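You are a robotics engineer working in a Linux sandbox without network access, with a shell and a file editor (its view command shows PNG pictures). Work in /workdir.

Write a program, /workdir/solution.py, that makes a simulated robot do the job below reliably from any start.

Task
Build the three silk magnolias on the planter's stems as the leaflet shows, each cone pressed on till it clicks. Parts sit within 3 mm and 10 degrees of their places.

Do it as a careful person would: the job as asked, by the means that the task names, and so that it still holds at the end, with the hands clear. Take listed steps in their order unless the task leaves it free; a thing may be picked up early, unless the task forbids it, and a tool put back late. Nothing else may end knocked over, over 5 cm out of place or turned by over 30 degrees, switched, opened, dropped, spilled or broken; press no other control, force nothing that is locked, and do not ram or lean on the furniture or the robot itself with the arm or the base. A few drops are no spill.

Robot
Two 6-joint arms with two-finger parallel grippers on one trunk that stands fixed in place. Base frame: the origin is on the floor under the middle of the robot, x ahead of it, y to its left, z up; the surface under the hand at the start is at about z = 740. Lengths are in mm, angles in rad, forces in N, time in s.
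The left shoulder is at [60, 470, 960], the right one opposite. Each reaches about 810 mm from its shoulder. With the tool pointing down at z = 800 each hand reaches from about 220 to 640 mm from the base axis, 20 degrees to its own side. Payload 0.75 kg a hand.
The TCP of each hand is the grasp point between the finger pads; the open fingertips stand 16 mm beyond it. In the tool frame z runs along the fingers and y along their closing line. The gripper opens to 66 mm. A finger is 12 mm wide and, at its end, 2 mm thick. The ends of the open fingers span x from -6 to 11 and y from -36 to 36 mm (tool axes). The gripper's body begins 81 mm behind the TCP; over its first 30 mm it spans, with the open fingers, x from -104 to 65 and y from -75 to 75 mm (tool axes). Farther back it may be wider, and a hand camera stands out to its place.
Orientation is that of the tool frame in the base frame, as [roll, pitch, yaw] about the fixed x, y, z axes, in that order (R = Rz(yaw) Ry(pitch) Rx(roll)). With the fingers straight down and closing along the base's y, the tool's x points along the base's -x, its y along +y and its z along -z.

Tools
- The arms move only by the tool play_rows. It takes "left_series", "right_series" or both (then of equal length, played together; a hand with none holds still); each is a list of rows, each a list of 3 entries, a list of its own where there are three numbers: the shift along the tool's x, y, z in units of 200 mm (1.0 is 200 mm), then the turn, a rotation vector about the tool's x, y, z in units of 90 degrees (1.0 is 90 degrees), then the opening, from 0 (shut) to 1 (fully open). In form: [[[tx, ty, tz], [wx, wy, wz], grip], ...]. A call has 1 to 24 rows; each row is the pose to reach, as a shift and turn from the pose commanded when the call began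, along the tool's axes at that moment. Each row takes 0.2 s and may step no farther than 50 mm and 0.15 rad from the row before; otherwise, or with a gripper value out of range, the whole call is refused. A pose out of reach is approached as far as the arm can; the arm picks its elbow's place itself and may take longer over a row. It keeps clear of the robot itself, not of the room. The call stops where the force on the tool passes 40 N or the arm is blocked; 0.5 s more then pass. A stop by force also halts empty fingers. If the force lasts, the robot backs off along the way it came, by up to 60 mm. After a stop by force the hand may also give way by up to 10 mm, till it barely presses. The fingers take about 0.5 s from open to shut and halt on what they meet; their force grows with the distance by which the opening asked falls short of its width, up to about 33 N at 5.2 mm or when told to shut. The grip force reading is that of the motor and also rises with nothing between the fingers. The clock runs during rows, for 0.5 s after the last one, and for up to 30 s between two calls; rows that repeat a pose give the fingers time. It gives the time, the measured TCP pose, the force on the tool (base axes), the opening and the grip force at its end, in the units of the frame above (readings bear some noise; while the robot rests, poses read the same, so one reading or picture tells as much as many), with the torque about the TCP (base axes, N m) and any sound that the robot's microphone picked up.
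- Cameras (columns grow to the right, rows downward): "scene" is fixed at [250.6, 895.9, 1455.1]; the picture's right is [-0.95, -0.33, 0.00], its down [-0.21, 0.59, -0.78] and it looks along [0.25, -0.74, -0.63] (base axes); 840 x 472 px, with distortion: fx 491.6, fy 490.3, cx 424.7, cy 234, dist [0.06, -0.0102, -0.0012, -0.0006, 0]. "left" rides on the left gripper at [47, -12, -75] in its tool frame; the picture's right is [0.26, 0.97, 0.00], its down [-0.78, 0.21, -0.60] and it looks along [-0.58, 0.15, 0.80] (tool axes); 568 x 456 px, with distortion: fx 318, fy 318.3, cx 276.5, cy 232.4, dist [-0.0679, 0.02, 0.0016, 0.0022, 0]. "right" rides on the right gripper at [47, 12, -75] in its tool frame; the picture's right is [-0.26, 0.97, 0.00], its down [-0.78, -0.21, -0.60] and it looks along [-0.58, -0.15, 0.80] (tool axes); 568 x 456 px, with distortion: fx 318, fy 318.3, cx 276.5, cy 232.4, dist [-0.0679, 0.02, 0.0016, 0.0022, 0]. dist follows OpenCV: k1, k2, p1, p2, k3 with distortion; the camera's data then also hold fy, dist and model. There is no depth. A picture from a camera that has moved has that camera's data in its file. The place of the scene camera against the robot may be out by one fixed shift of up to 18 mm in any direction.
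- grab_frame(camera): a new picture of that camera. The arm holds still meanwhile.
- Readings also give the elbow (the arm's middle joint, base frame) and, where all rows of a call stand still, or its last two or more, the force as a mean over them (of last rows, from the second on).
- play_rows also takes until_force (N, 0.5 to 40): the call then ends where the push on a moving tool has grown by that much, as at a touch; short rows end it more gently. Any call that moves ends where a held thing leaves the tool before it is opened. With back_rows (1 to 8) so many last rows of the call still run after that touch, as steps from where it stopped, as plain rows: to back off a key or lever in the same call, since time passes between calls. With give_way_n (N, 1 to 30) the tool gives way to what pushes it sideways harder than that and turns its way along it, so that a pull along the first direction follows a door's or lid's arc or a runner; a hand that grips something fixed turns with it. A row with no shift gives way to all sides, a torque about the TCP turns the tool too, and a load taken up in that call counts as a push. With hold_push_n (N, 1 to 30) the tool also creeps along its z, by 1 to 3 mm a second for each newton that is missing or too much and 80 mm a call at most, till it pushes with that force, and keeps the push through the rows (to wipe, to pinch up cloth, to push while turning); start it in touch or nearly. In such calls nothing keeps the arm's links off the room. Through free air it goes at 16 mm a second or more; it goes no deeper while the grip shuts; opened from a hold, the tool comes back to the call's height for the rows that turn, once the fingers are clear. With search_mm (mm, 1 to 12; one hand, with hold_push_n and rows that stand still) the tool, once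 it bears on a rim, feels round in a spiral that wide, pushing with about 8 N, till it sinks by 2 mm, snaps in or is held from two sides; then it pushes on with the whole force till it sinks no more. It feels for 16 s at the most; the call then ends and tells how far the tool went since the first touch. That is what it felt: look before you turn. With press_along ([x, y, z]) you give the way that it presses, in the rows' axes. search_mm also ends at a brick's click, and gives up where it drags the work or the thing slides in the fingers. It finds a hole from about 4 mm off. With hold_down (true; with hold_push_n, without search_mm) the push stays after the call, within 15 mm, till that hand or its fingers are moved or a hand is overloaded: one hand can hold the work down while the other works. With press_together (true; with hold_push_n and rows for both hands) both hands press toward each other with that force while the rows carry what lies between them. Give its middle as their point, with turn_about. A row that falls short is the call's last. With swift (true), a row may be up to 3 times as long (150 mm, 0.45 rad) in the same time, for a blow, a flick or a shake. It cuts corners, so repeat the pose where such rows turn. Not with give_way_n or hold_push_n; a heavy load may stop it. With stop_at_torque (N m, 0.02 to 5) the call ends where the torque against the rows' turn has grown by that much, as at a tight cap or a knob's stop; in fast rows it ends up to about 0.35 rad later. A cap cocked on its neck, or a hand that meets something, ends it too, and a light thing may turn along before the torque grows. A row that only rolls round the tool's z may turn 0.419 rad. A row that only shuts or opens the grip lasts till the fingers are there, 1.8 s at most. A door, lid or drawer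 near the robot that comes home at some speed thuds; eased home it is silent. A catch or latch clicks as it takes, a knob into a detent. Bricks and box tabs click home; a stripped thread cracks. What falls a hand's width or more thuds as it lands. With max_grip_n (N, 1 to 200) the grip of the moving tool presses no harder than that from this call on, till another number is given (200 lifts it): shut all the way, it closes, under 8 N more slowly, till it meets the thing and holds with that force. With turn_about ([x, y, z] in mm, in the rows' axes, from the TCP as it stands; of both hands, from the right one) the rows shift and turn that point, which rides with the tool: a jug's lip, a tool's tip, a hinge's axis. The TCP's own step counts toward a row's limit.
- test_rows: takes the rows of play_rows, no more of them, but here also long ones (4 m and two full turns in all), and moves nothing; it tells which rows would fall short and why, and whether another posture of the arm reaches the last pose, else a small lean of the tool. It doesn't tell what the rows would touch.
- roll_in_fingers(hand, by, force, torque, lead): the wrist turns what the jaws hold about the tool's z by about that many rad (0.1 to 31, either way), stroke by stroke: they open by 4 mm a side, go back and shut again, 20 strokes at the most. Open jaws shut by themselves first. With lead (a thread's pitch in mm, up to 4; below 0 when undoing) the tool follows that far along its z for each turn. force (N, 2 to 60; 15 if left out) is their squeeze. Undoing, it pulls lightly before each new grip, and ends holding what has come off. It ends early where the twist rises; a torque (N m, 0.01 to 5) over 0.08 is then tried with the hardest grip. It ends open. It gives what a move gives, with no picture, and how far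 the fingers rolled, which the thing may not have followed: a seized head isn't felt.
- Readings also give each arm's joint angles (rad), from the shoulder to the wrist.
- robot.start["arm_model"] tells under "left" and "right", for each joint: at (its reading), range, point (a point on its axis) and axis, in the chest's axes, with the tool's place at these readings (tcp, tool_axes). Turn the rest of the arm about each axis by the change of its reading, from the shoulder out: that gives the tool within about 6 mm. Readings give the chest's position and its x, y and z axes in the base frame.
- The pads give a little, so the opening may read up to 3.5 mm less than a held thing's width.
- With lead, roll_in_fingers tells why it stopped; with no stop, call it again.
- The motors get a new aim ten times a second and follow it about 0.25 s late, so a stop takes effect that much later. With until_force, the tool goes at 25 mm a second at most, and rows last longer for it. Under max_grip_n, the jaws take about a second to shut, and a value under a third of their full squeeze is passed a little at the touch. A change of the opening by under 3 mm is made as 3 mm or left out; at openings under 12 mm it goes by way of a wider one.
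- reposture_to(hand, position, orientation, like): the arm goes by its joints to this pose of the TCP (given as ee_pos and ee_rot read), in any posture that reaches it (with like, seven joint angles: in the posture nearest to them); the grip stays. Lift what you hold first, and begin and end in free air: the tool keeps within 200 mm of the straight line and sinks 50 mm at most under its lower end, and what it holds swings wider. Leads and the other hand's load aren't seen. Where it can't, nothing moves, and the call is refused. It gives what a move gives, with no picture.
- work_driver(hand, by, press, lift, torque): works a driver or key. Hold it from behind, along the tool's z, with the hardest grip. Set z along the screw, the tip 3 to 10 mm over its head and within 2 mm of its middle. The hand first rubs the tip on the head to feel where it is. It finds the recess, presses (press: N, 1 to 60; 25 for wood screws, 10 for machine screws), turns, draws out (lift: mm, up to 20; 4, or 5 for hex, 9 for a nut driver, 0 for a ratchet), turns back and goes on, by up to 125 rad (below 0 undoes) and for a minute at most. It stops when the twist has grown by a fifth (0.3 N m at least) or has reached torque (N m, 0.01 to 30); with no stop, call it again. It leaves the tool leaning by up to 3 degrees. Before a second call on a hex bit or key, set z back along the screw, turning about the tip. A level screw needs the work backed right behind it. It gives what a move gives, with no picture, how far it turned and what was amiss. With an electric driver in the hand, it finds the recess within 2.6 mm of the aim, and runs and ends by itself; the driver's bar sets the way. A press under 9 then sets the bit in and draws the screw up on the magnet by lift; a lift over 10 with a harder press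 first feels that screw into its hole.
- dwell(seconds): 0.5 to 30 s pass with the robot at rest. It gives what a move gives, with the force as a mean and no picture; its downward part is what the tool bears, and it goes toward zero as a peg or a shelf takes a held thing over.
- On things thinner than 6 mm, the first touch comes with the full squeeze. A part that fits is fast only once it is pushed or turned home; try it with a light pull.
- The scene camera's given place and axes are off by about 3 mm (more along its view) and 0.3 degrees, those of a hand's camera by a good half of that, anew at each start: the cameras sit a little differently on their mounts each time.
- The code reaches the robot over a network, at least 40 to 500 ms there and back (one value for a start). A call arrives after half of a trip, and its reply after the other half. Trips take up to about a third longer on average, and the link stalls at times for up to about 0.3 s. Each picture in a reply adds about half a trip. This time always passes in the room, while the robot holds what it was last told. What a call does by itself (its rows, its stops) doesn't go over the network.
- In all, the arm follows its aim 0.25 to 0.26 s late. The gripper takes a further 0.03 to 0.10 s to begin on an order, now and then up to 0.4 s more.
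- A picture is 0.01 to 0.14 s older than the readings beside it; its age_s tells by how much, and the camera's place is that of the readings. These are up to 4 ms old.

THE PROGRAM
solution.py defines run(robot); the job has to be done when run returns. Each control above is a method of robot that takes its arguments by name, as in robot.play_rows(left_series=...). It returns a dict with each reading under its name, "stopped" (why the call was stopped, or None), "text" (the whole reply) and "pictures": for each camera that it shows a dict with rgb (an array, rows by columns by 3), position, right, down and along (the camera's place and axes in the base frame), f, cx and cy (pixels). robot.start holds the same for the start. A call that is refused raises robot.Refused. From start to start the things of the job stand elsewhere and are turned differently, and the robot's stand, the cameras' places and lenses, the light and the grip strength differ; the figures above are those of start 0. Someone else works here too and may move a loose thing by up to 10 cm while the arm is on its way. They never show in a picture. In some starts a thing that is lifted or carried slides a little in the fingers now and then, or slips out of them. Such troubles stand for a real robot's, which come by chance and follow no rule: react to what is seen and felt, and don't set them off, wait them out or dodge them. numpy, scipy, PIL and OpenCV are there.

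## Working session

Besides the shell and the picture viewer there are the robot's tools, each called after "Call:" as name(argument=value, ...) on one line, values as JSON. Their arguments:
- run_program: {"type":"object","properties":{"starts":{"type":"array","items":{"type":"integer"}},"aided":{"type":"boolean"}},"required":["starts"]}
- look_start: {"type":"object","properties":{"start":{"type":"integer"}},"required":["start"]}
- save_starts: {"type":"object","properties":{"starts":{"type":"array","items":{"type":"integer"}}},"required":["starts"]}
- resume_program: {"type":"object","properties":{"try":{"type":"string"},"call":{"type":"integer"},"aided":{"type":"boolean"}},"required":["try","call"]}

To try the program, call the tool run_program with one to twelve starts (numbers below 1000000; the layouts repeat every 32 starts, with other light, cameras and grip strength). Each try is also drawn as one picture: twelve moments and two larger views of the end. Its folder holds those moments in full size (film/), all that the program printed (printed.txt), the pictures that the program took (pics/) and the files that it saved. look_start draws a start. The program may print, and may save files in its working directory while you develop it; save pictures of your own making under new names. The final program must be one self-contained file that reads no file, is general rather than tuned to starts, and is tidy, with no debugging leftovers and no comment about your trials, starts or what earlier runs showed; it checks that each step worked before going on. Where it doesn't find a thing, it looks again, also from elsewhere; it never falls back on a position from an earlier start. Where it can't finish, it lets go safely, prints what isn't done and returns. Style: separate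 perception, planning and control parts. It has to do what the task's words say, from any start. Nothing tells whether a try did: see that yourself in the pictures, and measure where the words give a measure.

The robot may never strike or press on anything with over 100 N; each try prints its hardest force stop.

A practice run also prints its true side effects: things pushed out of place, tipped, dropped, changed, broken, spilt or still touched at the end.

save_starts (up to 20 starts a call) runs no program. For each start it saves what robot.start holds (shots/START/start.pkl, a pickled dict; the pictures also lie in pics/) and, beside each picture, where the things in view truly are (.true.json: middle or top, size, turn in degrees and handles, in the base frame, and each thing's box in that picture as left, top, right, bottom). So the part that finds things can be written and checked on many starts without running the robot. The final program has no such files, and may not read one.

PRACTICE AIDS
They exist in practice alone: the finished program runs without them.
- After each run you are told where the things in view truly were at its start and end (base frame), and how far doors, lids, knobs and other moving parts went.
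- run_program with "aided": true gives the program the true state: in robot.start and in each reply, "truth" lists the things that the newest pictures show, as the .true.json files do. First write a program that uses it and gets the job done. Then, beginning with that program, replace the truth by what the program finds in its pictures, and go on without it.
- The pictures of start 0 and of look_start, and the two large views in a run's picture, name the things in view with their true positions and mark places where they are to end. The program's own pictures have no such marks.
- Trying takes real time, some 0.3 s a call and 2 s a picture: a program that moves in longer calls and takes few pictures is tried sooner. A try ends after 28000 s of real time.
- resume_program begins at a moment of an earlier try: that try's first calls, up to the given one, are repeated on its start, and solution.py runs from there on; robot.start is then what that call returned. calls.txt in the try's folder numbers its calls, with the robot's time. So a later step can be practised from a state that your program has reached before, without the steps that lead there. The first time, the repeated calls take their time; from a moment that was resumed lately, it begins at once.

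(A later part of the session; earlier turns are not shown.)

View /workdir/runs/046_start149/film.png

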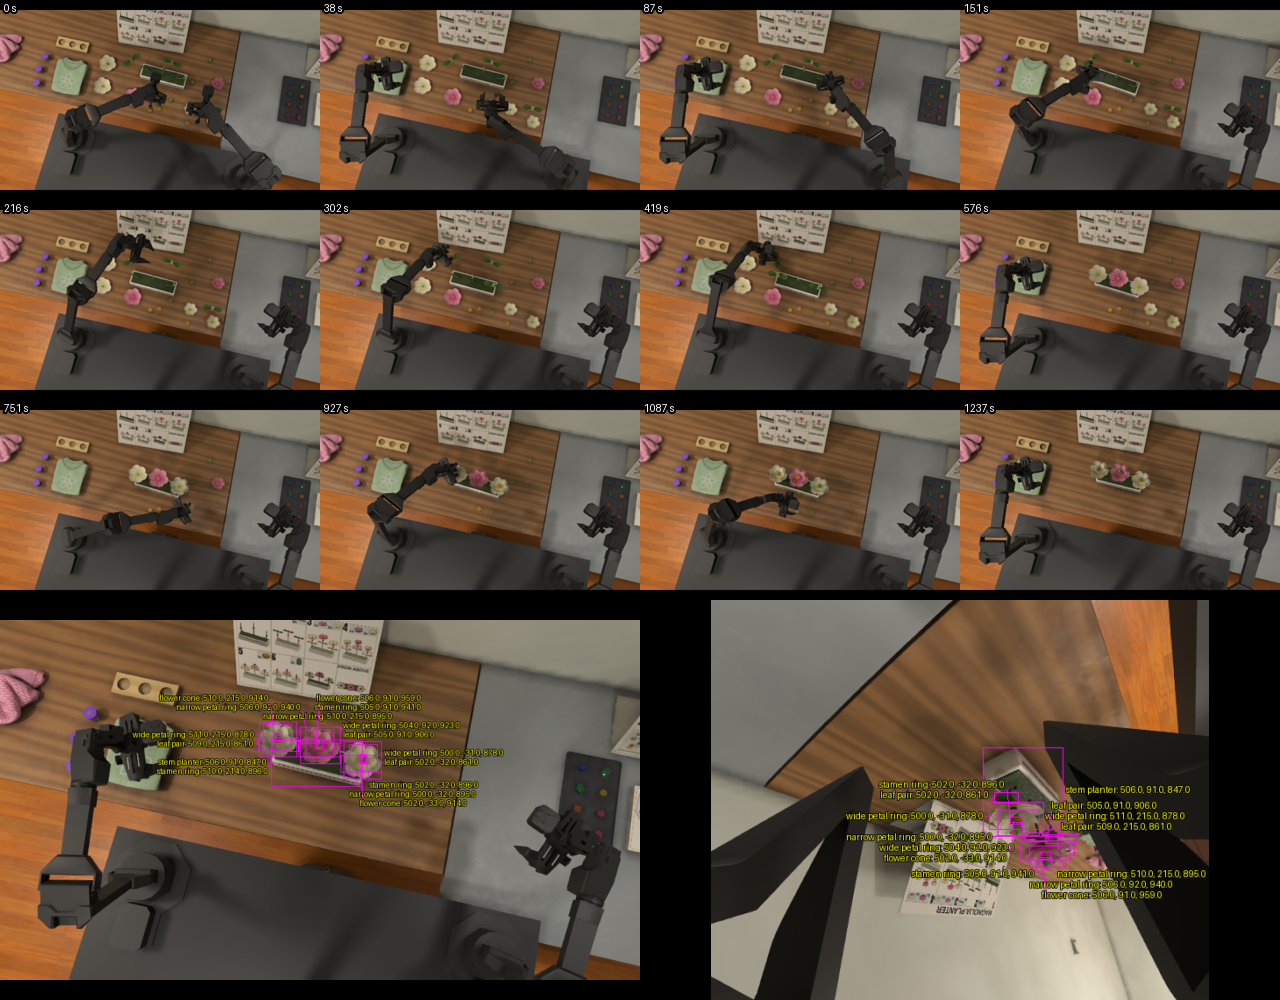

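```bash
cd /workdir && cp solution.py solution_run046.py && rm -rf src_run046 && cp -r src src_run046 && for d in runs/046_*; do echo "== $d"; cat $d/printed.txt; done; df -h /workdir | tail -1
```

```text
== runs/046_start141
== runs/046_start142
== runs/046_start143
the cone has shifted in the fingers
== runs/046_start144
the wide petal ring isn't where it was
== runs/046_start145
the right arm was stopped: stopped in row 10 (right hand): the held thing left the tool; the commanded pose is now the measured one
== runs/046_start146
== runs/046_start147
the pink narrow petal ring or its neighbours lie otherwise than planned
the pink narrow petal ring sits too far askew in the fingers
the pink narrow petal ring sits too far askew in the fingers
the pink narrow petal ring sits too far askew in the fingers
== runs/046_start148
the hand has met something on its way down
the narrow petal ring isn't where it was
== runs/046_start149
the right arm was stopped: stopped in row 10 (right hand): the held thing left the tool; the commanded pose is now the measured one
the narrow petal ring or its neighbours lie otherwise than planned
the narrow petal ring isn't where it was
== runs/046_start150
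== runs/046_start151
== runs/046_start152
/dev/vda        252G  3.5G   78G   5% /
```

Call:
run_program(starts=[153,154,155,156,157,158,159,160,161,162,163,164], aided=false)

```text
start 153: the program ran to its end; ended at 902 s after 556 calls; force stops 0; side effects: none; picture: runs/047_start153/film.png
truly, at the start (base frame, mm): stem planter middle [468.0, 27.0, 847.0], turned 139.0 degrees; leaf pair middle [539.0, 276.0, 746.0], turned -176.0 degrees; wide petal ring middle [358.0, 383.0, 751.0], turned -80.0 degrees; narrow petal ring middle [387.0, -322.0, 756.0], turned -97.0 degrees; stamen ring middle [571.0, 205.0, 745.0], turned -151.0 degrees; leaf pair middle [504.0, -170.0, 746.0], turned 147.0 degrees; wide petal ring middle [372.0, 241.0, 751.0], turned -49.0 degrees; narrow petal ring middle [511.0, -298.0, 756.0], turned -13.0 degrees; stamen ring middle [306.0, 70.0, 745.0], turned 93.0 degrees; leaf pair middle [699.0, -260.0, 746.0], turned -15.0 degrees; wide petal ring middle [489.0, 398.0, 751.0], turned -94.0 degrees; narrow petal ring middle [370.0, -206.0, 756.0], turned 119.0 degrees; stamen ring middle [277.0, 123.0, 745.0], turned 18.0 degrees; flower cone middle [298.0, -300.0, 748.0], turned 120.0 degrees; flower cone middle [262.0, 45.0, 748.0], turned -142.0 degrees; flower cone middle [291.0, -7.0, 748.0], turned 38.0 degrees
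truly, at the end (base frame, mm): stem planter middle [469.0, 27.0, 847.0], turned 139.0 degrees; leaf pair middle [376.0, 108.0, 861.0], turned 137.0 degrees; wide petal ring middle [376.0, 110.0, 878.0], turned 77.0 degrees; narrow petal ring middle [376.0, 110.0, 895.0], turned 74.0 degrees; stamen ring middle [375.0, 109.0, 896.0], turned -180.0 degrees; leaf pair middle [563.0, -53.0, 861.0], turned 138.0 degrees; wide petal ring middle [469.0, 29.0, 923.0], turned 80.0 degrees; narrow petal ring middle [469.0, 29.0, 940.0], turned 78.0 degrees; stamen ring middle [562.0, -53.0, 896.0], turned -162.0 degrees; leaf pair middle [469.0, 27.0, 906.0], turned -44.0 degrees; wide petal ring middle [564.0, -55.0, 878.0], turned -42.0 degrees; narrow petal ring middle [563.0, -54.0, 895.0], turned -41.0 degrees; stamen ring middle [468.0, 27.0, 941.0], turned -79.0 degrees; flower cone middle [469.0, 27.0, 959.0], turned -133.0 degrees; flower cone middle [375.0, 108.0, 914.0], turned -114.0 degrees; flower cone middle [562.0, -54.0, 914.0], turned -129.0 degrees

start 154: the program ran to its end; ended at 1104 s after 645 calls; force stops 2, the hardest at 40 N; side effects: none; picture: runs/047_start154/film.png
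truly, at the start (base frame, mm): stem planter middle [583.0, 118.0, 847.0], turned 112.0 degrees; leaf pair middle [509.0, 307.0, 746.0], turned -5.0 degrees; wide petal ring middle [406.0, 445.0, 751.0], turned -88.0 degrees; narrow petal ring middle [361.0, -285.0, 756.0], turned 130.0 degrees; stamen ring middle [285.0, -120.0, 745.0], turned 153.0 degrees; leaf pair middle [491.0, -124.0, 746.0], turned -64.0 degrees; wide petal ring middle [310.0, 212.0, 751.0], turned 113.0 degrees; narrow petal ring middle [531.0, -299.0, 756.0], turned -104.0 degrees; stamen ring middle [345.0, -120.0, 745.0], turned 56.0 degrees; leaf pair middle [681.0, -191.0, 746.0], turned -79.0 degrees; wide petal ring middle [547.0, 425.0, 751.0], turned 151.0 degrees; narrow petal ring middle [378.0, -22.0, 756.0], turned -82.0 degrees; stamen ring middle [300.0, 1.0, 745.0], turned 29.0 degrees; flower cone middle [437.0, 152.0, 748.0], turned 89.0 degrees; flower cone middle [590.0, -83.0, 748.0], turned -6.0 degrees; flower cone middle [441.0, 106.0, 748.0], turned -147.0 degrees
truly, at the end (base frame, mm): stem planter middle [557.0, 129.0, 847.0], turned 87.0 degrees; leaf pair middle [564.0, 253.0, 861.0], turned 87.0 degrees; wide petal ring middle [566.0, 253.0, 878.0], turned 27.0 degrees; narrow petal ring middle [551.0, 5.0, 895.0], turned -94.0 degrees; stamen ring middle [551.0, 5.0, 896.0], turned -59.0 degrees; leaf pair middle [551.0, 6.0, 861.0], turned -91.0 degrees; wide petal ring middle [557.0, 127.0, 923.0], turned -92.0 degrees; narrow petal ring middle [558.0, 128.0, 940.0], turned -93.0 degrees; stamen ring middle [558.0, 129.0, 941.0], turned 51.0 degrees; leaf pair middle [558.0, 129.0, 906.0], turned 93.0 degrees; wide petal ring middle [551.0, 4.0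, 878.0], turned -94.0 degrees; narrow petal ring middle [564.0, 251.0, 895.0], turned -95.0 degrees; stamen ring middle [564.0, 253.0, 896.0], turned 112.0 degrees; flower cone middle [557.0, 129.0, 959.0], turned 175.0 degrees; flower cone middle [551.0, 5.0, 914.0], turned 180.0 degrees; flower cone middle [564.0, 253.0, 914.0], turned 78.0 degrees
the left arm was stopped: stopped in row 7 (left hand): the force on the tool passed its limit at 40 N (the readings are from after the stop); the commanded pose is now the measured one
the left arm was stopped: stopped in row 6 (left hand): the force on the tool passed its limit at 40 N (the readings are from after the stop); the commanded pose is now the measured one
the leaf pair isn't where it was

start 155: the program ran to its end; ended at 840 s after 516 calls; force stops 0; side effects: none; picture: runs/047_start155/film.png
truly, at the start (base frame, mm): stem planter middle [458.0, 179.0, 847.0], turned 91.0 degrees; leaf pair middle [567.0, 285.0, 746.0], turned -110.0 degrees; wide petal ring middle [310.0, 497.0, 751.0], turned -86.0 degrees; narrow petal ring middle [304.0, -230.0, 756.0], turned -173.0 degrees; stamen ring middle [468.0, -36.0, 745.0], turned 152.0 degrees; leaf pair middle [520.0, -227.0, 746.0], turned -110.0 degrees; wide petal ring middle [307.0, 329.0, 751.0], turned 48.0 degrees; narrow petal ring middle [414.0, -219.0, 756.0], turned -68.0 degrees; stamen ring middle [322.0, 124.0, 745.0], turned -163.0 degrees; leaf pair middle [686.0, -156.0, 746.0], turned 51.0 degrees; wide petal ring middle [565.0, 480.0, 751.0], turned 14.0 degrees; narrow petal ring middle [300.0, -99.0, 756.0], turned 148.0 degrees; stamen ring middle [400.0, -2.0, 745.0], turned 103.0 degrees; flower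 cone middle [554.0, 174.0, 748.0], turned 160.0 degrees; flower cone middle [342.0, 175.0, 748.0], turned 13.0 degrees; flower cone middle [290.0, 16.0, 748.0], turned 11.0 degrees
truly, at the end (base frame, mm): stem planter middle [458.0, 179.0, 847.0], turned 91.0 degrees; leaf pair middle [457.0, 303.0, 861.0], turned 90.0 degrees; wide petal ring middle [458.0, 303.0, 878.0], turned 31.0 degrees; narrow petal ring middle [461.0, 56.0, 895.0], turned 27.0 degrees; stamen ring middle [459.0, 56.0, 896.0], turned 83.0 degrees; leaf pair middle [459.0, 56.0, 861.0], turned -88.0 degrees; wide petal ring middle [459.0, 177.0, 923.0], turned -87.0 degrees; narrow petal ring middle [459.0, 178.0, 940.0], turned -88.0 degrees; stamen ring middle [457.0, 303.0, 896.0], turned 87.0 degrees; leaf pair middle [458.0, 179.0, 906.0], turned 93.0 degrees; wide petal ring middle [459.0, 54.0, 878.0], turned -88.0 degrees; narrow petal ring middle [456.0, 303.0, 895.0], turned 151.0 degrees; stamen ring middle [458.0, 179.0, 941.0], turned 136.0 degrees; flower cone middle [457.0, 303.0, 914.0], turned 40.0 degrees; flower cone middle [458.0, 179.0, 959.0], turned -157.0 degrees; flower cone middle [459.0, 55.0, 914.0], turned 179.0 degrees
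the fingers missed the leaf pair
the leaf pair isn't where it was

start 156: the program ran to its end; ended at 926 s after 589 calls; force stops 0; side effects: none; picture: runs/047_start156/film.png
truly, at the start (base frame, mm): stem planter middle [511.0, 70.0, 847.0], turned -91.0 degrees; leaf pair middle [539.0, 306.0, 746.0], turned -114.0 degrees; wide petal ring middle [387.0, 441.0, 751.0], turned -91.0 degrees; narrow petal ring middle [351.0, -308.0, 756.0], turned 152.0 degrees; stamen ring middle [347.0, 211.0, 745.0], turned 111.0 degrees; leaf pair middle [587.0, -178.0, 746.0], turned 4.0 degrees; wide petal ring middle [349.0, 302.0, 751.0], turned 86.0 degrees; narrow petal ring middle [578.0, -310.0, 756.0], turned 155.0 degrees; stamen ring middle [313.0, 41.0, 745.0], turned 93.0 degrees; leaf pair middle [457.0, -194.0, 746.0], turned -85.0 degrees; wide petal ring middle [554.0, 444.0, 751.0], turned -89.0 degrees; narrow petal ring middle [336.0, -175.0, 756.0], turned -158.0 degrees; stamen ring middle [615.0, 103.0, 745.0], turned -175.0 degrees; flower cone middle [628.0, -29.0, 748.0], turned 51.0 degrees; flower cone middle [439.0, 256.0, 748.0], turned 143.0 degrees; flower cone middle [373.0, 148.0, 748.0], turned 83.0 degrees
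truly, at the end (base frame, mm): stem planter middle [490.0, 68.0, 847.0], turned -100.0 degrees; leaf pair middle [512.0, 189.0, 861.0], turned -100.0 degrees; wide petal ring middle [514.0, 190.0, 878.0], turned 19.0 degrees; narrow petal ring middle [470.0, -53.0, 895.0], turned 19.0 degrees; stamen ring middle [491.0, 67.0, 941.0], turned 11.0 degrees; leaf pair middle [469.0, -55.0, 861.0], turned 81.0 degrees; wide petal ring middle [490.0, 66.0, 923.0], turned -99.0 degrees; narrow petal ring middle [491.0, 66.0, 940.0], turned -99.0 degrees; stamen ring middle [469.0, -54.0, 896.0], turned 78.0 degrees; leaf pair middle [491.0, 67.0, 906.0], turned -96.0 degrees; wide petal ring middle [467.0, -53.0, 878.0], turned 139.0 degrees; narrow petal ring middle [512.0, 188.0, 895.0], turned -101.0 degrees; stamen ring middle [512.0, 190.0, 896.0], turned -164.0 degrees; flower cone middle [468.0, -54.0, 914.0], turned -48.0 degrees; flower cone middle [490.0, 68.0, 959.0], turned -142.0 degrees; flower cone middle [512.0, 190.0, 914.0], turned 47.0 degrees
the cone has shifted in the fingers

start 157: the program ran to its end; ended at 1108 s after 648 calls; force stops 0; side effects: none; picture: runs/047_start157/film.png
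truly, at the start (base frame, mm): stem planter middle [541.0, -29.0, 847.0], turned -102.0 degrees; leaf pair middle [545.0, 189.0, 746.0], turned -25.0 degrees; wide petal ring middle [341.0, 339.0, 751.0], turned 176.0 degrees; narrow petal ring middle [364.0, -404.0, 756.0], turned 35.0 degrees; stamen ring middle [300.0, -68.0, 745.0], turned 134.0 degrees; leaf pair middle [534.0, -237.0, 746.0], turned 9.0 degrees; wide petal ring middle [375.0, 157.0, 751.0], turned -1.0 degrees; narrow petal ring middle [552.0, -346.0, 756.0], turned 10.0 degrees; stamen ring middle [403.0, -253.0, 745.0], turned 139.0 degrees; leaf pair middle [663.0, -316.0, 746.0], turned -79.0 degrees; wide petal ring middle [673.0, 341.0, 751.0], turned 139.0 degrees; narrow petal ring middle [362.0, -155.0, 756.0], turned -73.0 degrees; stamen ring middle [414.0, 247.0, 745.0], turned 100.0 degrees; flower cone middle [374.0, -33.0, 748.0], turned 50.0 degrees; flower cone middle [349.0, 66.0, 748.0], turned -66.0 degrees; flower cone middle [428.0, 7.0, 748.0], turned 89.0 degrees
truly, at the end (base frame, mm): stem planter middle [541.0, -29.0, 847.0], turned -102.0 degrees; leaf pair middle [566.0, 93.0, 861.0], turned -102.0 degrees; wide petal ring middle [568.0, 93.0, 878.0], turned 13.0 degrees; narrow petal ring middle [516.0, -151.0, 895.0], turned -103.0 degrees; stamen ring middle [517.0, -150.0, 896.0], turned 12.0 degrees; leaf pair middle [540.0, -29.0, 906.0], turned -99.0 degrees; wide petal ring middle [540.0, -28.0, 923.0], turned 138.0 degrees; narrow petal ring middle [542.0, -28.0, 940.0], turned 17.0 degrees; stamen ring middle [541.0, -28.0, 941.0], turned 28.0 degrees; leaf pair middle [516.0, -150.0, 861.0], turned -102.0 degrees; wide petal ring middle [515.0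, -149.0, 878.0], turned 137.0 degrees; narrow petal ring middle [565.0, 91.0, 895.0], turned -104.0 degrees; stamen ring middle [566.0, 93.0, 896.0], turned -125.0 degrees; flower cone middle [541.0, -29.0, 959.0], turned 177.0 degrees; flower cone middle [516.0, -150.0, 914.0], turned -99.0 degrees; flower cone middle [566.0, 93.0, 914.0], turned -109.0 degrees
the fingers missed the leaf pair
the left arm was stopped: stopped in row 6 (left hand): the held thing left the tool; the commanded pose is now the measured one
the left arm was stopped: stopped in row 10 (left hand): the held thing left the tool; the commanded pose is now the measured one
the cone has shifted in the fingers

start 158: the program ran to its end; ended at 1043 s after 654 calls; force stops 0; side effects: none; picture: runs/047_start158/film.png
truly, at the start (base frame, mm): stem planter middle [569.0, -1.0, 847.0], turned 96.0 degrees; leaf pair middle [602.0, 302.0, 746.0], turned 66.0 degrees; wide petal ring middle [378.0, 436.0, 751.0], turned -90.0 degrees; narrow petal ring middle [313.0, -273.0, 756.0], turned 11.0 degrees; stamen ring middle [351.0, 129.0, 745.0], turned 140.0 degrees; leaf pair middle [436.0, -17.0, 746.0], turned 128.0 degrees; wide petal ring middle [364.0, 239.0, 751.0], turned -67.0 degrees; narrow petal ring middle [467.0, -273.0, 756.0], turned -124.0 degrees; stamen ring middle [551.0, 181.0, 745.0], turned 158.0 degrees; leaf pair middle [601.0, -238.0, 746.0], turned 7.0 degrees; wide petal ring middle [529.0, 452.0, 751.0], turned -91.0 degrees; narrow petal ring middle [342.0, -161.0, 756.0], turned -165.0 degrees; stamen ring middle [323.0, -8.0, 745.0], turned -132.0 degrees; flower cone middle [275.0, -20.0, 748.0], turned -12.0 degrees; flower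 cone middle [453.0, -175.0, 748.0], turned -135.0 degrees; flower cone middle [485.0, 194.0, 748.0], turned -94.0 degrees
truly, at the end (base frame, mm): stem planter middle [546.0, 20.0, 847.0], turned 87.0 degrees; leaf pair middle [552.0, 144.0, 861.0], turned 88.0 degrees; wide petal ring middle [554.0, 145.0, 878.0], turned 30.0 degrees; narrow petal ring middle [553.0, 144.0, 895.0], turned 28.0 degrees; stamen ring middle [552.0, 144.0, 896.0], turned -47.0 degrees; leaf pair middle [539.0, -103.0, 861.0], turned 87.0 degrees; wide petal ring middle [545.0, 21.0, 923.0], turned 145.0 degrees; narrow petal ring middle [547.0, 21.0, 940.0], turned 30.0 degrees; stamen ring middle [546.0, 20.0, 941.0], turned -138.0 degrees; leaf pair middle [546.0, 20.0, 906.0], turned -92.0 degrees; wide petal ring middle [539.0, -105.0, 878.0], turned -93.0 degrees; narrow petal ring middle [540.0, -103.0, 895.0], turned 29.0 degrees; stamen ring middle [539.0, -103.0, 896.0], turned 145.0 degrees; flower cone middle [539.0, -104.0, 914.0], turned -92.0 degrees; flower cone middle [552.0, 144.0, 914.0], turned 110.0 degrees; flower cone middle [546.0, 20.0, 959.0], turned 134.0 degrees
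the leaf pair isn't where it was

start 159: the program ran to its end; ended at 830 s after 517 calls; force stops 0; side effects: none; picture: runs/047_start159/film.png
truly, at the start (base frame, mm): stem planter middle [564.0, 45.0, 847.0], turned 92.0 degrees; leaf pair middle [301.0, -9.0, 746.0], turned -90.0 degrees; wide petal ring middle [350.0, 396.0, 751.0], turned -85.0 degrees; narrow petal ring middle [379.0, -255.0, 756.0], turned -4.0 degrees; stamen ring middle [467.0, 55.0, 745.0], turned 106.0 degrees; leaf pair middle [645.0, -218.0, 746.0], turned -100.0 degrees; wide petal ring middle [355.0, 233.0, 751.0], turned -51.0 degrees; narrow petal ring middle [417.0, -376.0, 756.0], turned 45.0 degrees; stamen ring middle [457.0, -46.0, 745.0], turned -167.0 degrees; leaf pair middle [583.0, -315.0, 746.0], turned -90.0 degrees; wide petal ring middle [525.0, 285.0, 751.0], turned -164.0 degrees; narrow petal ring middle [452.0, -144.0, 756.0], turned 110.0 degrees; stamen ring middle [480.0, 154.0, 745.0], turned -166.0 degrees; flower cone middle [395.0, 72.0, 748.0], turned 98.0 degrees; flower cone middle [586.0, -155.0, 748.0], turned -31.0 degrees; flower cone middle [532.0, -249.0, 748.0], turned -8.0 degrees
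truly, at the end (base frame, mm): stem planter middle [564.0, 45.0, 847.0], turned 92.0 degrees; leaf pair middle [560.0, 169.0, 861.0], turned 92.0 degrees; wide petal ring middle [561.0, 170.0, 878.0], turned 32.0 degrees; narrow petal ring middle [568.0, -80.0, 895.0], turned -89.0 degrees; stamen ring middle [568.0, -79.0, 896.0], turned 127.0 degrees; leaf pair middle [564.0, 45.0, 906.0], turned 91.0 degrees; wide petal ring middle [562.0, 46.0, 923.0], turned 151.0 degrees; narrow petal ring middle [564.0, 44.0, 940.0], turned -87.0 degrees; stamen ring middle [560.0, 169.0, 896.0], turned 176.0 degrees; leaf pair middle [568.0, -78.0, 861.0], turned -88.0 degrees; wide petal ring middle [567.0, -78.0, 878.0], turned 152.0 degrees; narrow petal ring middle [559.0, 170.0, 895.0], turned 152.0 degrees; stamen ring middle [564.0, 45.0, 941.0], turned 167.0 degrees; flower cone middle [560.0, 169.0, 914.0], turned 83.0 degrees; flower cone middle [568.0, -79.0, 914.0], turned -125.0 degrees; flower cone middle [564.0, 45.0, 959.0], turned -171.0 degrees
the leaf pair isn't where it was

start 160: the program ran to its end; ended at 954 s after 580 calls; force stops 0; side effects: none; picture: runs/047_start160/film.png
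truly, at the start (base frame, mm): stem planter middle [612.0, 124.0, 847.0], turned 97.0 degrees; leaf pair middle [519.0, 245.0, 746.0], turned 89.0 degrees; wide petal ring middle [421.0, 450.0, 751.0], turned -94.0 degrees; narrow petal ring middle [391.0, -268.0, 756.0], turned -82.0 degrees; stamen ring middle [437.0, 128.0, 745.0], turned -171.0 degrees; leaf pair middle [590.0, -90.0, 746.0], turned -35.0 degrees; wide petal ring middle [369.0, 283.0, 751.0], turned 62.0 degrees; narrow petal ring middle [495.0, -246.0, 756.0], turned -7.0 degrees; stamen ring middle [398.0, 0.0, 745.0], turned -30.0 degrees; leaf pair middle [714.0, -250.0, 746.0], turned -125.0 degrees; wide petal ring middle [588.0, 424.0, 751.0], turned -160.0 degrees; narrow petal ring middle [399.0, -101.0, 756.0], turned -52.0 degrees; stamen ring middle [508.0, 130.0, 745.0], turned -80.0 degrees; flower cone middle [394.0, -187.0, 748.0], turned 179.0 degrees; flower cone middle [394.0, 140.0, 748.0], turned -50.0 degrees; flower cone middle [302.0, -269.0, 748.0], turned 89.0 degrees
truly, at the end (base frame, mm): stem planter middle [582.0, 95.0, 847.0], turned 72.0 degrees; leaf pair middle [621.0, 213.0, 861.0], turned 71.0 degrees; wide petal ring middle [622.0, 213.0, 878.0], turned 6.0 degrees; narrow petal ring middle [622.0, 214.0, 895.0], turned 10.0 degrees; stamen ring middle [543.0, -23.0, 896.0], turned 170.0 degrees; leaf pair middle [582.0, 95.0, 906.0], turned 71.0 degrees; wide petal ring middle [581.0, 93.0, 923.0], turned -109.0 degrees; narrow petal ring middle [581.0, 96.0, 940.0], turned 132.0 degrees; stamen ring middle [621.0, 213.0, 896.0], turned -13.0 degrees; leaf pair middle [543.0, -23.0, 861.0], turned -108.0 degrees; wide petal ring middle [543.0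, -25.0, 878.0], turned -108.0 degrees; narrow petal ring middle [544.0, -22.0, 895.0], turned 15.0 degrees; stamen ring middle [582.0, 95.0, 941.0], turned -123.0 degrees; flower cone middle [582.0, 95.0, 959.0], turned 93.0 degrees; flower cone middle [620.0, 213.0, 914.0], turned 80.0 degrees; flower cone middle [543.0, -23.0, 914.0], turned -109.0 degrees
the cone has shifted in the fingers

start 161: the program ran to its end; ended at 966 s after 508 calls; force stops 0; side effects: none; picture: runs/047_start161/film.png
truly, at the start (base frame, mm): stem planter middle [547.0, 29.0, 847.0], turned -120.0 degrees; leaf pair middle [559.0, 224.0, 746.0], turned -5.0 degrees; wide petal ring middle [333.0, 315.0, 751.0], turned -77.0 degrees; narrow petal ring middle [449.0, -382.0, 756.0], turned -101.0 degrees; stamen ring middle [325.0, 68.0, 745.0], turned -176.0 degrees; leaf pair middle [541.0, -196.0, 746.0], turned 43.0 degrees; wide petal ring middle [337.0, 181.0, 751.0], turned 2.0 degrees; narrow petal ring middle [563.0, -438.0, 756.0], turned -66.0 degrees; stamen ring middle [321.0, -50.0, 745.0], turned -170.0 degrees; leaf pair middle [599.0, -322.0, 746.0], turned -35.0 degrees; wide petal ring middle [510.0, 339.0, 751.0], turned -89.0 degrees; narrow petal ring middle [320.0, -226.0, 756.0], turned 48.0 degrees; stamen ring middle [441.0, 234.0, 745.0], turned 51.0 degrees; flower cone middle [414.0, -273.0, 748.0], turned -46.0 degrees; flower cone middle [380.0, -123.0, 748.0], turned 64.0 degrees; flower cone middle [376.0, 41.0, 748.0], turned -155.0 degrees
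truly, at the end (base frame, mm): stem planter middle [547.0, 29.0, 847.0], turned -120.0 degrees; leaf pair middle [609.0, 136.0, 861.0], turned 61.0 degrees; wide petal ring middle [609.0, 138.0, 878.0], turned 120.0 degrees; narrow petal ring middle [485.0, -78.0, 895.0], turned 122.0 degrees; stamen ring middle [547.0, 29.0, 941.0], turned -76.0 degrees; leaf pair middle [486.0, -78.0, 861.0], turned 60.0 degrees; wide petal ring middle [547.0, 30.0, 923.0], turned 118.0 degrees; narrow petal ring middle [547.0, 29.0, 940.0], turned 119.0 degrees; stamen ring middle [485.0, -78.0, 896.0], turned -97.0 degrees; leaf pair middle [547.0, 29.0, 906.0], turned 60.0 degrees; wide petal ring middle [487.0, -78.0, 878.0], turned -3.0 degrees; narrow petal ring middle [609.0, 137.0, 895.0], turned 122.0 degrees; stamen ring middle [610.0, 136.0, 896.0], turned 171.0 degrees; flower cone middle [485.0, -79.0, 914.0], turned 155.0 degrees; flower cone middle [547.0, 29.0, 959.0], turned 179.0 degrees; flower cone middle [609.0, 136.0, 914.0], turned 107.0 degrees
the right arm was stopped: stopped in row 10 (right hand): the held thing left the tool; the commanded pose is now the measured one
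the hand has met something on its way down

start 162: the program ran to its end; ended at 995 s after 593 calls; force stops 0; side effects: none; picture: runs/047_start162/film.png
truly, at the start (base frame, mm): stem planter middle [519.0, -52.0, 847.0], turned -94.0 degrees; leaf pair middle [654.0, 104.0, 746.0], turned -66.0 degrees; wide petal ring middle [344.0, 343.0, 751.0], turned -84.0 degrees; narrow petal ring middle [336.0, -279.0, 756.0], turned -61.0 degrees; stamen ring middle [416.0, -102.0, 745.0], turned -79.0 degrees; leaf pair middle [498.0, -279.0, 746.0], turned 6.0 degrees; wide petal ring middle [358.0, 182.0, 751.0], turned -57.0 degrees; narrow petal ring middle [484.0, -410.0, 756.0], turned -114.0 degrees; stamen ring middle [289.0, -74.0, 745.0], turned 174.0 degrees; leaf pair middle [647.0, -254.0, 746.0], turned 103.0 degrees; wide petal ring middle [537.0, 202.0, 751.0], turned -172.0 degrees; narrow petal ring middle [316.0, -165.0, 756.0], turned 78.0 degrees; stamen ring middle [355.0, 78.0, 745.0], turned -78.0 degrees; flower cone middle [628.0, -35.0, 748.0], turned -147.0 degrees; flower cone middle [360.0, 12.0, 748.0], turned -30.0 degrees; flower cone middle [409.0, -47.0, 748.0], turned -73.0 degrees
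truly, at the end (base frame, mm): stem planter middle [500.0, -21.0, 847.0], turned -110.0 degrees; leaf pair middle [542.0, 95.0, 861.0], turned 68.0 degrees; wide petal ring middle [544.0, 95.0, 878.0], turned 8.0 degrees; narrow petal ring middle [457.0, -136.0, 895.0], turned 128.0 degrees; stamen ring middle [500.0, -20.0, 941.0], turned -91.0 degrees; leaf pair middle [457.0, -137.0, 861.0], turned -112.0 degrees; wide petal ring middle [499.0, -19.0, 923.0], turned 128.0 degrees; narrow petal ring middle [499.0, -19.0, 940.0], turned 128.0 degrees; stamen ring middle [458.0, -137.0, 896.0], turned -52.0 degrees; leaf pair middle [500.0, -20.0, 906.0], turned 69.0 degrees; wide petal ring middle [457.0, -138.0, 878.0], turned -112.0 degrees; narrow petal ring middle [541.0, 96.0, 895.0], turned 129.0 degrees; stamen ring middle [542.0, 95.0, 896.0], turned 173.0 degrees; flower cone middle [457.0, -137.0, 914.0], turned -69.0 degrees; flower cone middle [543.0, 96.0, 914.0], turned 62.0 degrees; flower cone middle [500.0, -21.0, 959.0], turned -138.0 degrees
the fingers missed the stamen ring
the stamen ring isn't where it was

start 163: the program ran to its end; ended at 921 s after 551 calls; force stops 0; side effects: none; picture: runs/047_start163/film.png
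truly, at the start (base frame, mm): stem planter middle [605.0, -79.0, 847.0], turned -106.0 degrees; leaf pair middle [571.0, 152.0, 746.0], turned -49.0 degrees; wide petal ring middle [458.0, 295.0, 751.0], turned 90.0 degrees; narrow petal ring middle [340.0, -261.0, 756.0], turned -84.0 degrees; stamen ring middle [396.0, -149.0, 745.0], turned -54.0 degrees; leaf pair middle [620.0, -292.0, 746.0], turned -168.0 degrees; wide petal ring middle [414.0, 160.0, 751.0], turned -76.0 degrees; narrow petal ring middle [551.0, -431.0, 756.0], turned 55.0 degrees; stamen ring middle [329.0, -85.0, 745.0], turned -88.0 degrees; leaf pair middle [760.0, -372.0, 746.0], turned 38.0 degrees; wide petal ring middle [597.0, 280.0, 751.0], turned 6.0 degrees; narrow petal ring middle [471.0, -307.0, 756.0], turned -19.0 degrees; stamen ring middle [396.0, 30.0, 745.0], turned 140.0 degrees; flower cone middle [449.0, -201.0, 748.0], turned -166.0 degrees; flower cone middle [424.0, -83.0, 748.0], turned -118.0 degrees; flower cone middle [489.0, -28.0, 748.0], turned 103.0 degrees
truly, at the end (base frame, mm): stem planter middle [581.0, -66.0, 847.0], turned -94.0 degrees; leaf pair middle [590.0, 57.0, 861.0], turned -93.0 degrees; wide petal ring middle [590.0, 56.0, 878.0], turned -95.0 degrees; narrow petal ring middle [571.0, -189.0, 895.0], turned 149.0 degrees; stamen ring middle [581.0, -66.0, 941.0], turned 62.0 degrees; leaf pair middle [572.0, -190.0, 861.0], turned -95.0 degrees; wide petal ring middle [581.0, -68.0, 923.0], turned -94.0 degrees; narrow petal ring middle [580.0, -65.0, 940.0], turned 143.0 degrees; stamen ring middle [590.0, 57.0, 896.0], turned -46.0 degrees; leaf pair middle [581.0, -66.0, 906.0], turned 86.0 degrees; wide petal ring middle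 [571.0, -189.0, 878.0], turned 143.0 degrees; narrow petal ring middle [590.0, 56.0, 895.0], turned -95.0 degrees; stamen ring middle [572.0, -190.0, 896.0], turned 122.0 degrees; flower cone middle [572.0, -190.0, 914.0], turned -99.0 degrees; flower cone middle [590.0, 57.0, 914.0], turned 93.0 degrees; flower cone middle [581.0, -66.0, 959.0], turned 174.0 degrees
the narrow petal ring isn't where it was

start 164: the program ran to its end; ended at 955 s after 579 calls; force stops 0; side effects: none; picture: runs/047_start164/film.png
truly, at the start (base frame, mm): stem planter middle [570.0, 82.0, 847.0], turned -79.0 degrees; leaf pair middle [526.0, 294.0, 746.0], turned -42.0 degrees; wide petal ring middle [361.0, 400.0, 751.0], turned 167.0 degrees; narrow petal ring middle [364.0, -255.0, 756.0], turned 15.0 degrees; stamen ring middle [443.0, 147.0, 745.0], turned 88.0 degrees; leaf pair middle [413.0, 18.0, 746.0], turned -11.0 degrees; wide petal ring middle [342.0, 228.0, 751.0], turned -155.0 degrees; narrow petal ring middle [518.0, -274.0, 756.0], turned 158.0 degrees; stamen ring middle [470.0, -114.0, 745.0], turned -174.0 degrees; leaf pair middle [677.0, -180.0, 746.0], turned -103.0 degrees; wide petal ring middle [563.0, 433.0, 751.0], turned -86.0 degrees; narrow petal ring middle [317.0, -144.0, 756.0], turned -75.0 degrees; stamen ring middle [537.0, -95.0, 745.0], turned -160.0 degrees; flower cone middle [306.0, -20.0, 748.0], turned -97.0 degrees; flower cone middle [296.0, 49.0, 748.0], turned 84.0 degrees; flower cone middle [464.0, -197.0, 748.0], turned -28.0 degrees
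truly, at the end (base frame, mm): stem planter middle [570.0, 82.0, 847.0], turned -79.0 degrees; leaf pair middle [571.0, 82.0, 906.0], turned 102.0 degrees; wide petal ring middle [547.0, 201.0, 878.0], turned -78.0 degrees; narrow petal ring middle [594.0, -40.0, 895.0], turned 164.0 degrees; stamen ring middle [546.0, 203.0, 896.0], turned -10.0 degrees; leaf pair middle [546.0, 203.0, 861.0], turned -78.0 degrees; wide petal ring middle [572.0, 82.0, 923.0], turned 42.0 degrees; narrow petal ring middle [571.0, 81.0, 940.0], turned -79.0 degrees; stamen ring middle [595.0, -40.0, 896.0], turned 117.0 degrees; leaf pair middle [596.0, -40.0, 861.0], turned -78.0 degrees; wide petal ring middle [593.0, -40.0, 878.0], turned 160.0 degrees; narrow petal ring middle [547.0, 202.0, 895.0], turned -81.0 degrees; stamen ring middle [570.0, 82.0, 941.0], turned 126.0 degrees; flower cone middle [570.0, 82.0, 959.0], turned -162.0 degrees; flower cone middle [546.0, 203.0, 914.0], turned 75.0 degrees; flower cone middle [595.0, -40.0, 914.0], turned -105.0 degrees
the narrow petal ring sits too far askew in the fingers
the fingers missed the stamen ring
the stamen ring isn't where it was
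the cone sits too far askew in the fingers
the cone sits too far askew in the fingers
the cone sits too far askew in the fingers
the cone sits too far askew in the fingers
the cone sits too far askew in the fingers
```

```bash
cd /workdir && ls runs/047_start154 && grep -n -i "limit\|stopp" runs/047_start154/calls.txt | head; sed -n 1,5p runs/047_start154/calls.txt | cut -c1-300; ls runs/047_start154/film; ls runs/047_start154/pics | wc -l; grep -n "askew" -B25 -A12 solution.py | sed -n 1,140p
```

```text
calls.txt
film
film.png
pics
printed.txt
solution.py
1 0.8 s reposture_to
2 3.0 s play_rows
3 3.8 s reposture_to
4 6.2 s play_rows
5 8.7 s play_rows
00_0s.png
01_37s.png
02_91s.png
03_129s.png
04_179s.png
05_278s.png
06_351s.png
07_482s.png
08_598s.png
09_826s.png
10_972s.png
11_1104s.png
250
1331-                & (joint_margin(q) > min(joint_margin(start), 0) - 0.02))
1332-    costs = lengths / 10 - np.minimum(loaded, 6.0)
1333-    return shifts[cheapest(np.where(np.logical_and.accumulate(open_way, axis=1), costs, np.inf))]
1334-
1335-
1336-# =============================================================================
1337-# Planning: how to take a part and bring it to its stem
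1338-# =============================================================================
1339-
1340-AZIMUTHS = deg(np.arange(0, 360, 5.0))
1341-TILTS = deg(np.arange(-50, 46, 5.0))
1342-HOVER = 55.0        # of the hand over a part on the table
1343-PIN_HOVER = 18.0    # of a held part over a pin's tip
1344-
1345-
1346-def grasp_pose(part, azimuth, tilt):
1347-    """The tool pose(s) for taking a part, with the hand's azimuth counted from the part's yaw."""
1348-    axes = hand_axes(part.yaw + azimuth, tilt)
1349-    rise = part.kind.tips + 6 * (abs(np.sin(tilt)) + np.cos(tilt))
1350-    floor = part.middle[2] - (8 if part.kind is CONE else part.kind.hub / 2)
1351-    point = np.array([*part.middle[:2], floor]) + UP * np.asarray(rise)[..., None]
1352-    return point - axes @ PAD, axes
1353-
1354-
1355-def is_crosswise(kind, azimuth):
1356:    """Whether the fingers meet a cone so far askew that they hold it as it lies, by its ends."""
1357-    return (kind is CONE) & (abs(wrap(azimuth, np.pi)) > deg(12))
1358-
1359-
1360-def settled(kind, azimuth):
1361-    """The hand's azimuth from the part's yaw once the fingers have shut, which pushes a cone into line."""
1362-    return azimuth - wrap(azimuth, np.pi) * (kind is CONE) * ~is_crosswise(kind, azimuth)
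1363-
1364-
1365-def opening_for(kind, crosswise=False):
1366-    return (kind.hub if crosswise else kind.width) + (11.0 if kind is CONE else 8.0)
1367-
1368-
--
2471-        sight = hold.middle - self.arm.mount.place
2472-        beyond = hold.middle - sight / (sight @ hold.axes[:, 2]) * (hold.part.kind.hub / 2 + self.PIN_GAP)
2473-        offsets, sightings = [np.zeros(3), *circle(6) * 3.5], 0
2474-        while offsets and sightings < 3:
2475-            self.line_up(beyond, self.tip(stem) + offsets.pop(0), axes)
2476-            view = self.arm.look()
2477-            centre = view.camera.at_height(view.camera.project(self.held.middle), self.tip(stem)[2])
2478-            seen = find_pin_through_hole(view, centre)
2479-            if seen is not None:
2480-                self.pin_errors[stem] = seen - self.scene.planter.tip(stem)
2481-                offsets, sightings = [np.zeros(3)] * int(np.linalg.norm(seen - centre) > 1.2), sightings + 1
2482-        return sightings > 0
2483-
2484-    def hover(self, stem, axes):
2485-        """Brings the held part over a pin, turned so that the hand has room to lower it; returns its axes."""
2486-        for attempt in range(4):
2487-            turned = self.planner.turn_on_stem(self.move, self.hold, axes)
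2488-            if turned is None:
2489-                break
2490-            if attempt and np.allclose(turned, axes):
2491-                return axes
2492-            axes = turned
2493-            self.carry(self.tip(stem) + UP * PIN_HOVER, axes)
2494-            self.clear_height = self.arm.pose[0][2]
2495-            self.inspect()
2496:        raise Trouble(f"the {self.hold.part} sits too far askew in the fingers")
2497-
2498-    def enter(self, stem, axes):
2499-        """Sets the held part's hole over the pin's tip, feeling round a little if it won't go on."""
2500-        for offset in (*np.zeros((2, 3)), *circle(5) * 1.5):
2501-            if self.hold.part.kind is not CONE and not self.aim(stem, axes) and not self.scene.planter.confirmed:
2502-                raise PinLost("a pin doesn't show through the hole")
2503-            self.line_up(self.hold.origin, self.tip(stem) + offset + UP * self.PIN_GAP, axes)
2504-            if self.sink_on(self.tip(stem)[2]) and (self.hold.part.kind is not CONE or self.caps(stem)):
2505-                return
2506-            self.arm.slide(*self.hold.hand_pose(self.tip(stem) + UP * 7, axes), step=5)
2507-            self.inspect()
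2508-            if self.planner.turn_on_stem(self.move, self.hold, axes) is None:
2509:                raise Trouble(f"the {self.hold.part} sits too far askew in the fingers")
2510-        raise PinLost(f"the {self.hold.part} won't go onto the pin")
2511-
2512-    def sink_on(self, height):
2513-        """Bears lightly on a pin's tip at this height; tells whether the held part goes over it."""
2514-        self.arm.sink(self.held.origin[2] - height + 1, 6.0)
2515-        for needed in (-np.inf, 2.0, 3.0):
2516-            if not needed < height - self.held.origin[2] < 4.5:
2517-                break
2518-            self.arm.sink(0.0, 4.0)
2519-        return height - self.held.origin[2] >= 4.5
2520-
2521-    def caps(self, stem):
```

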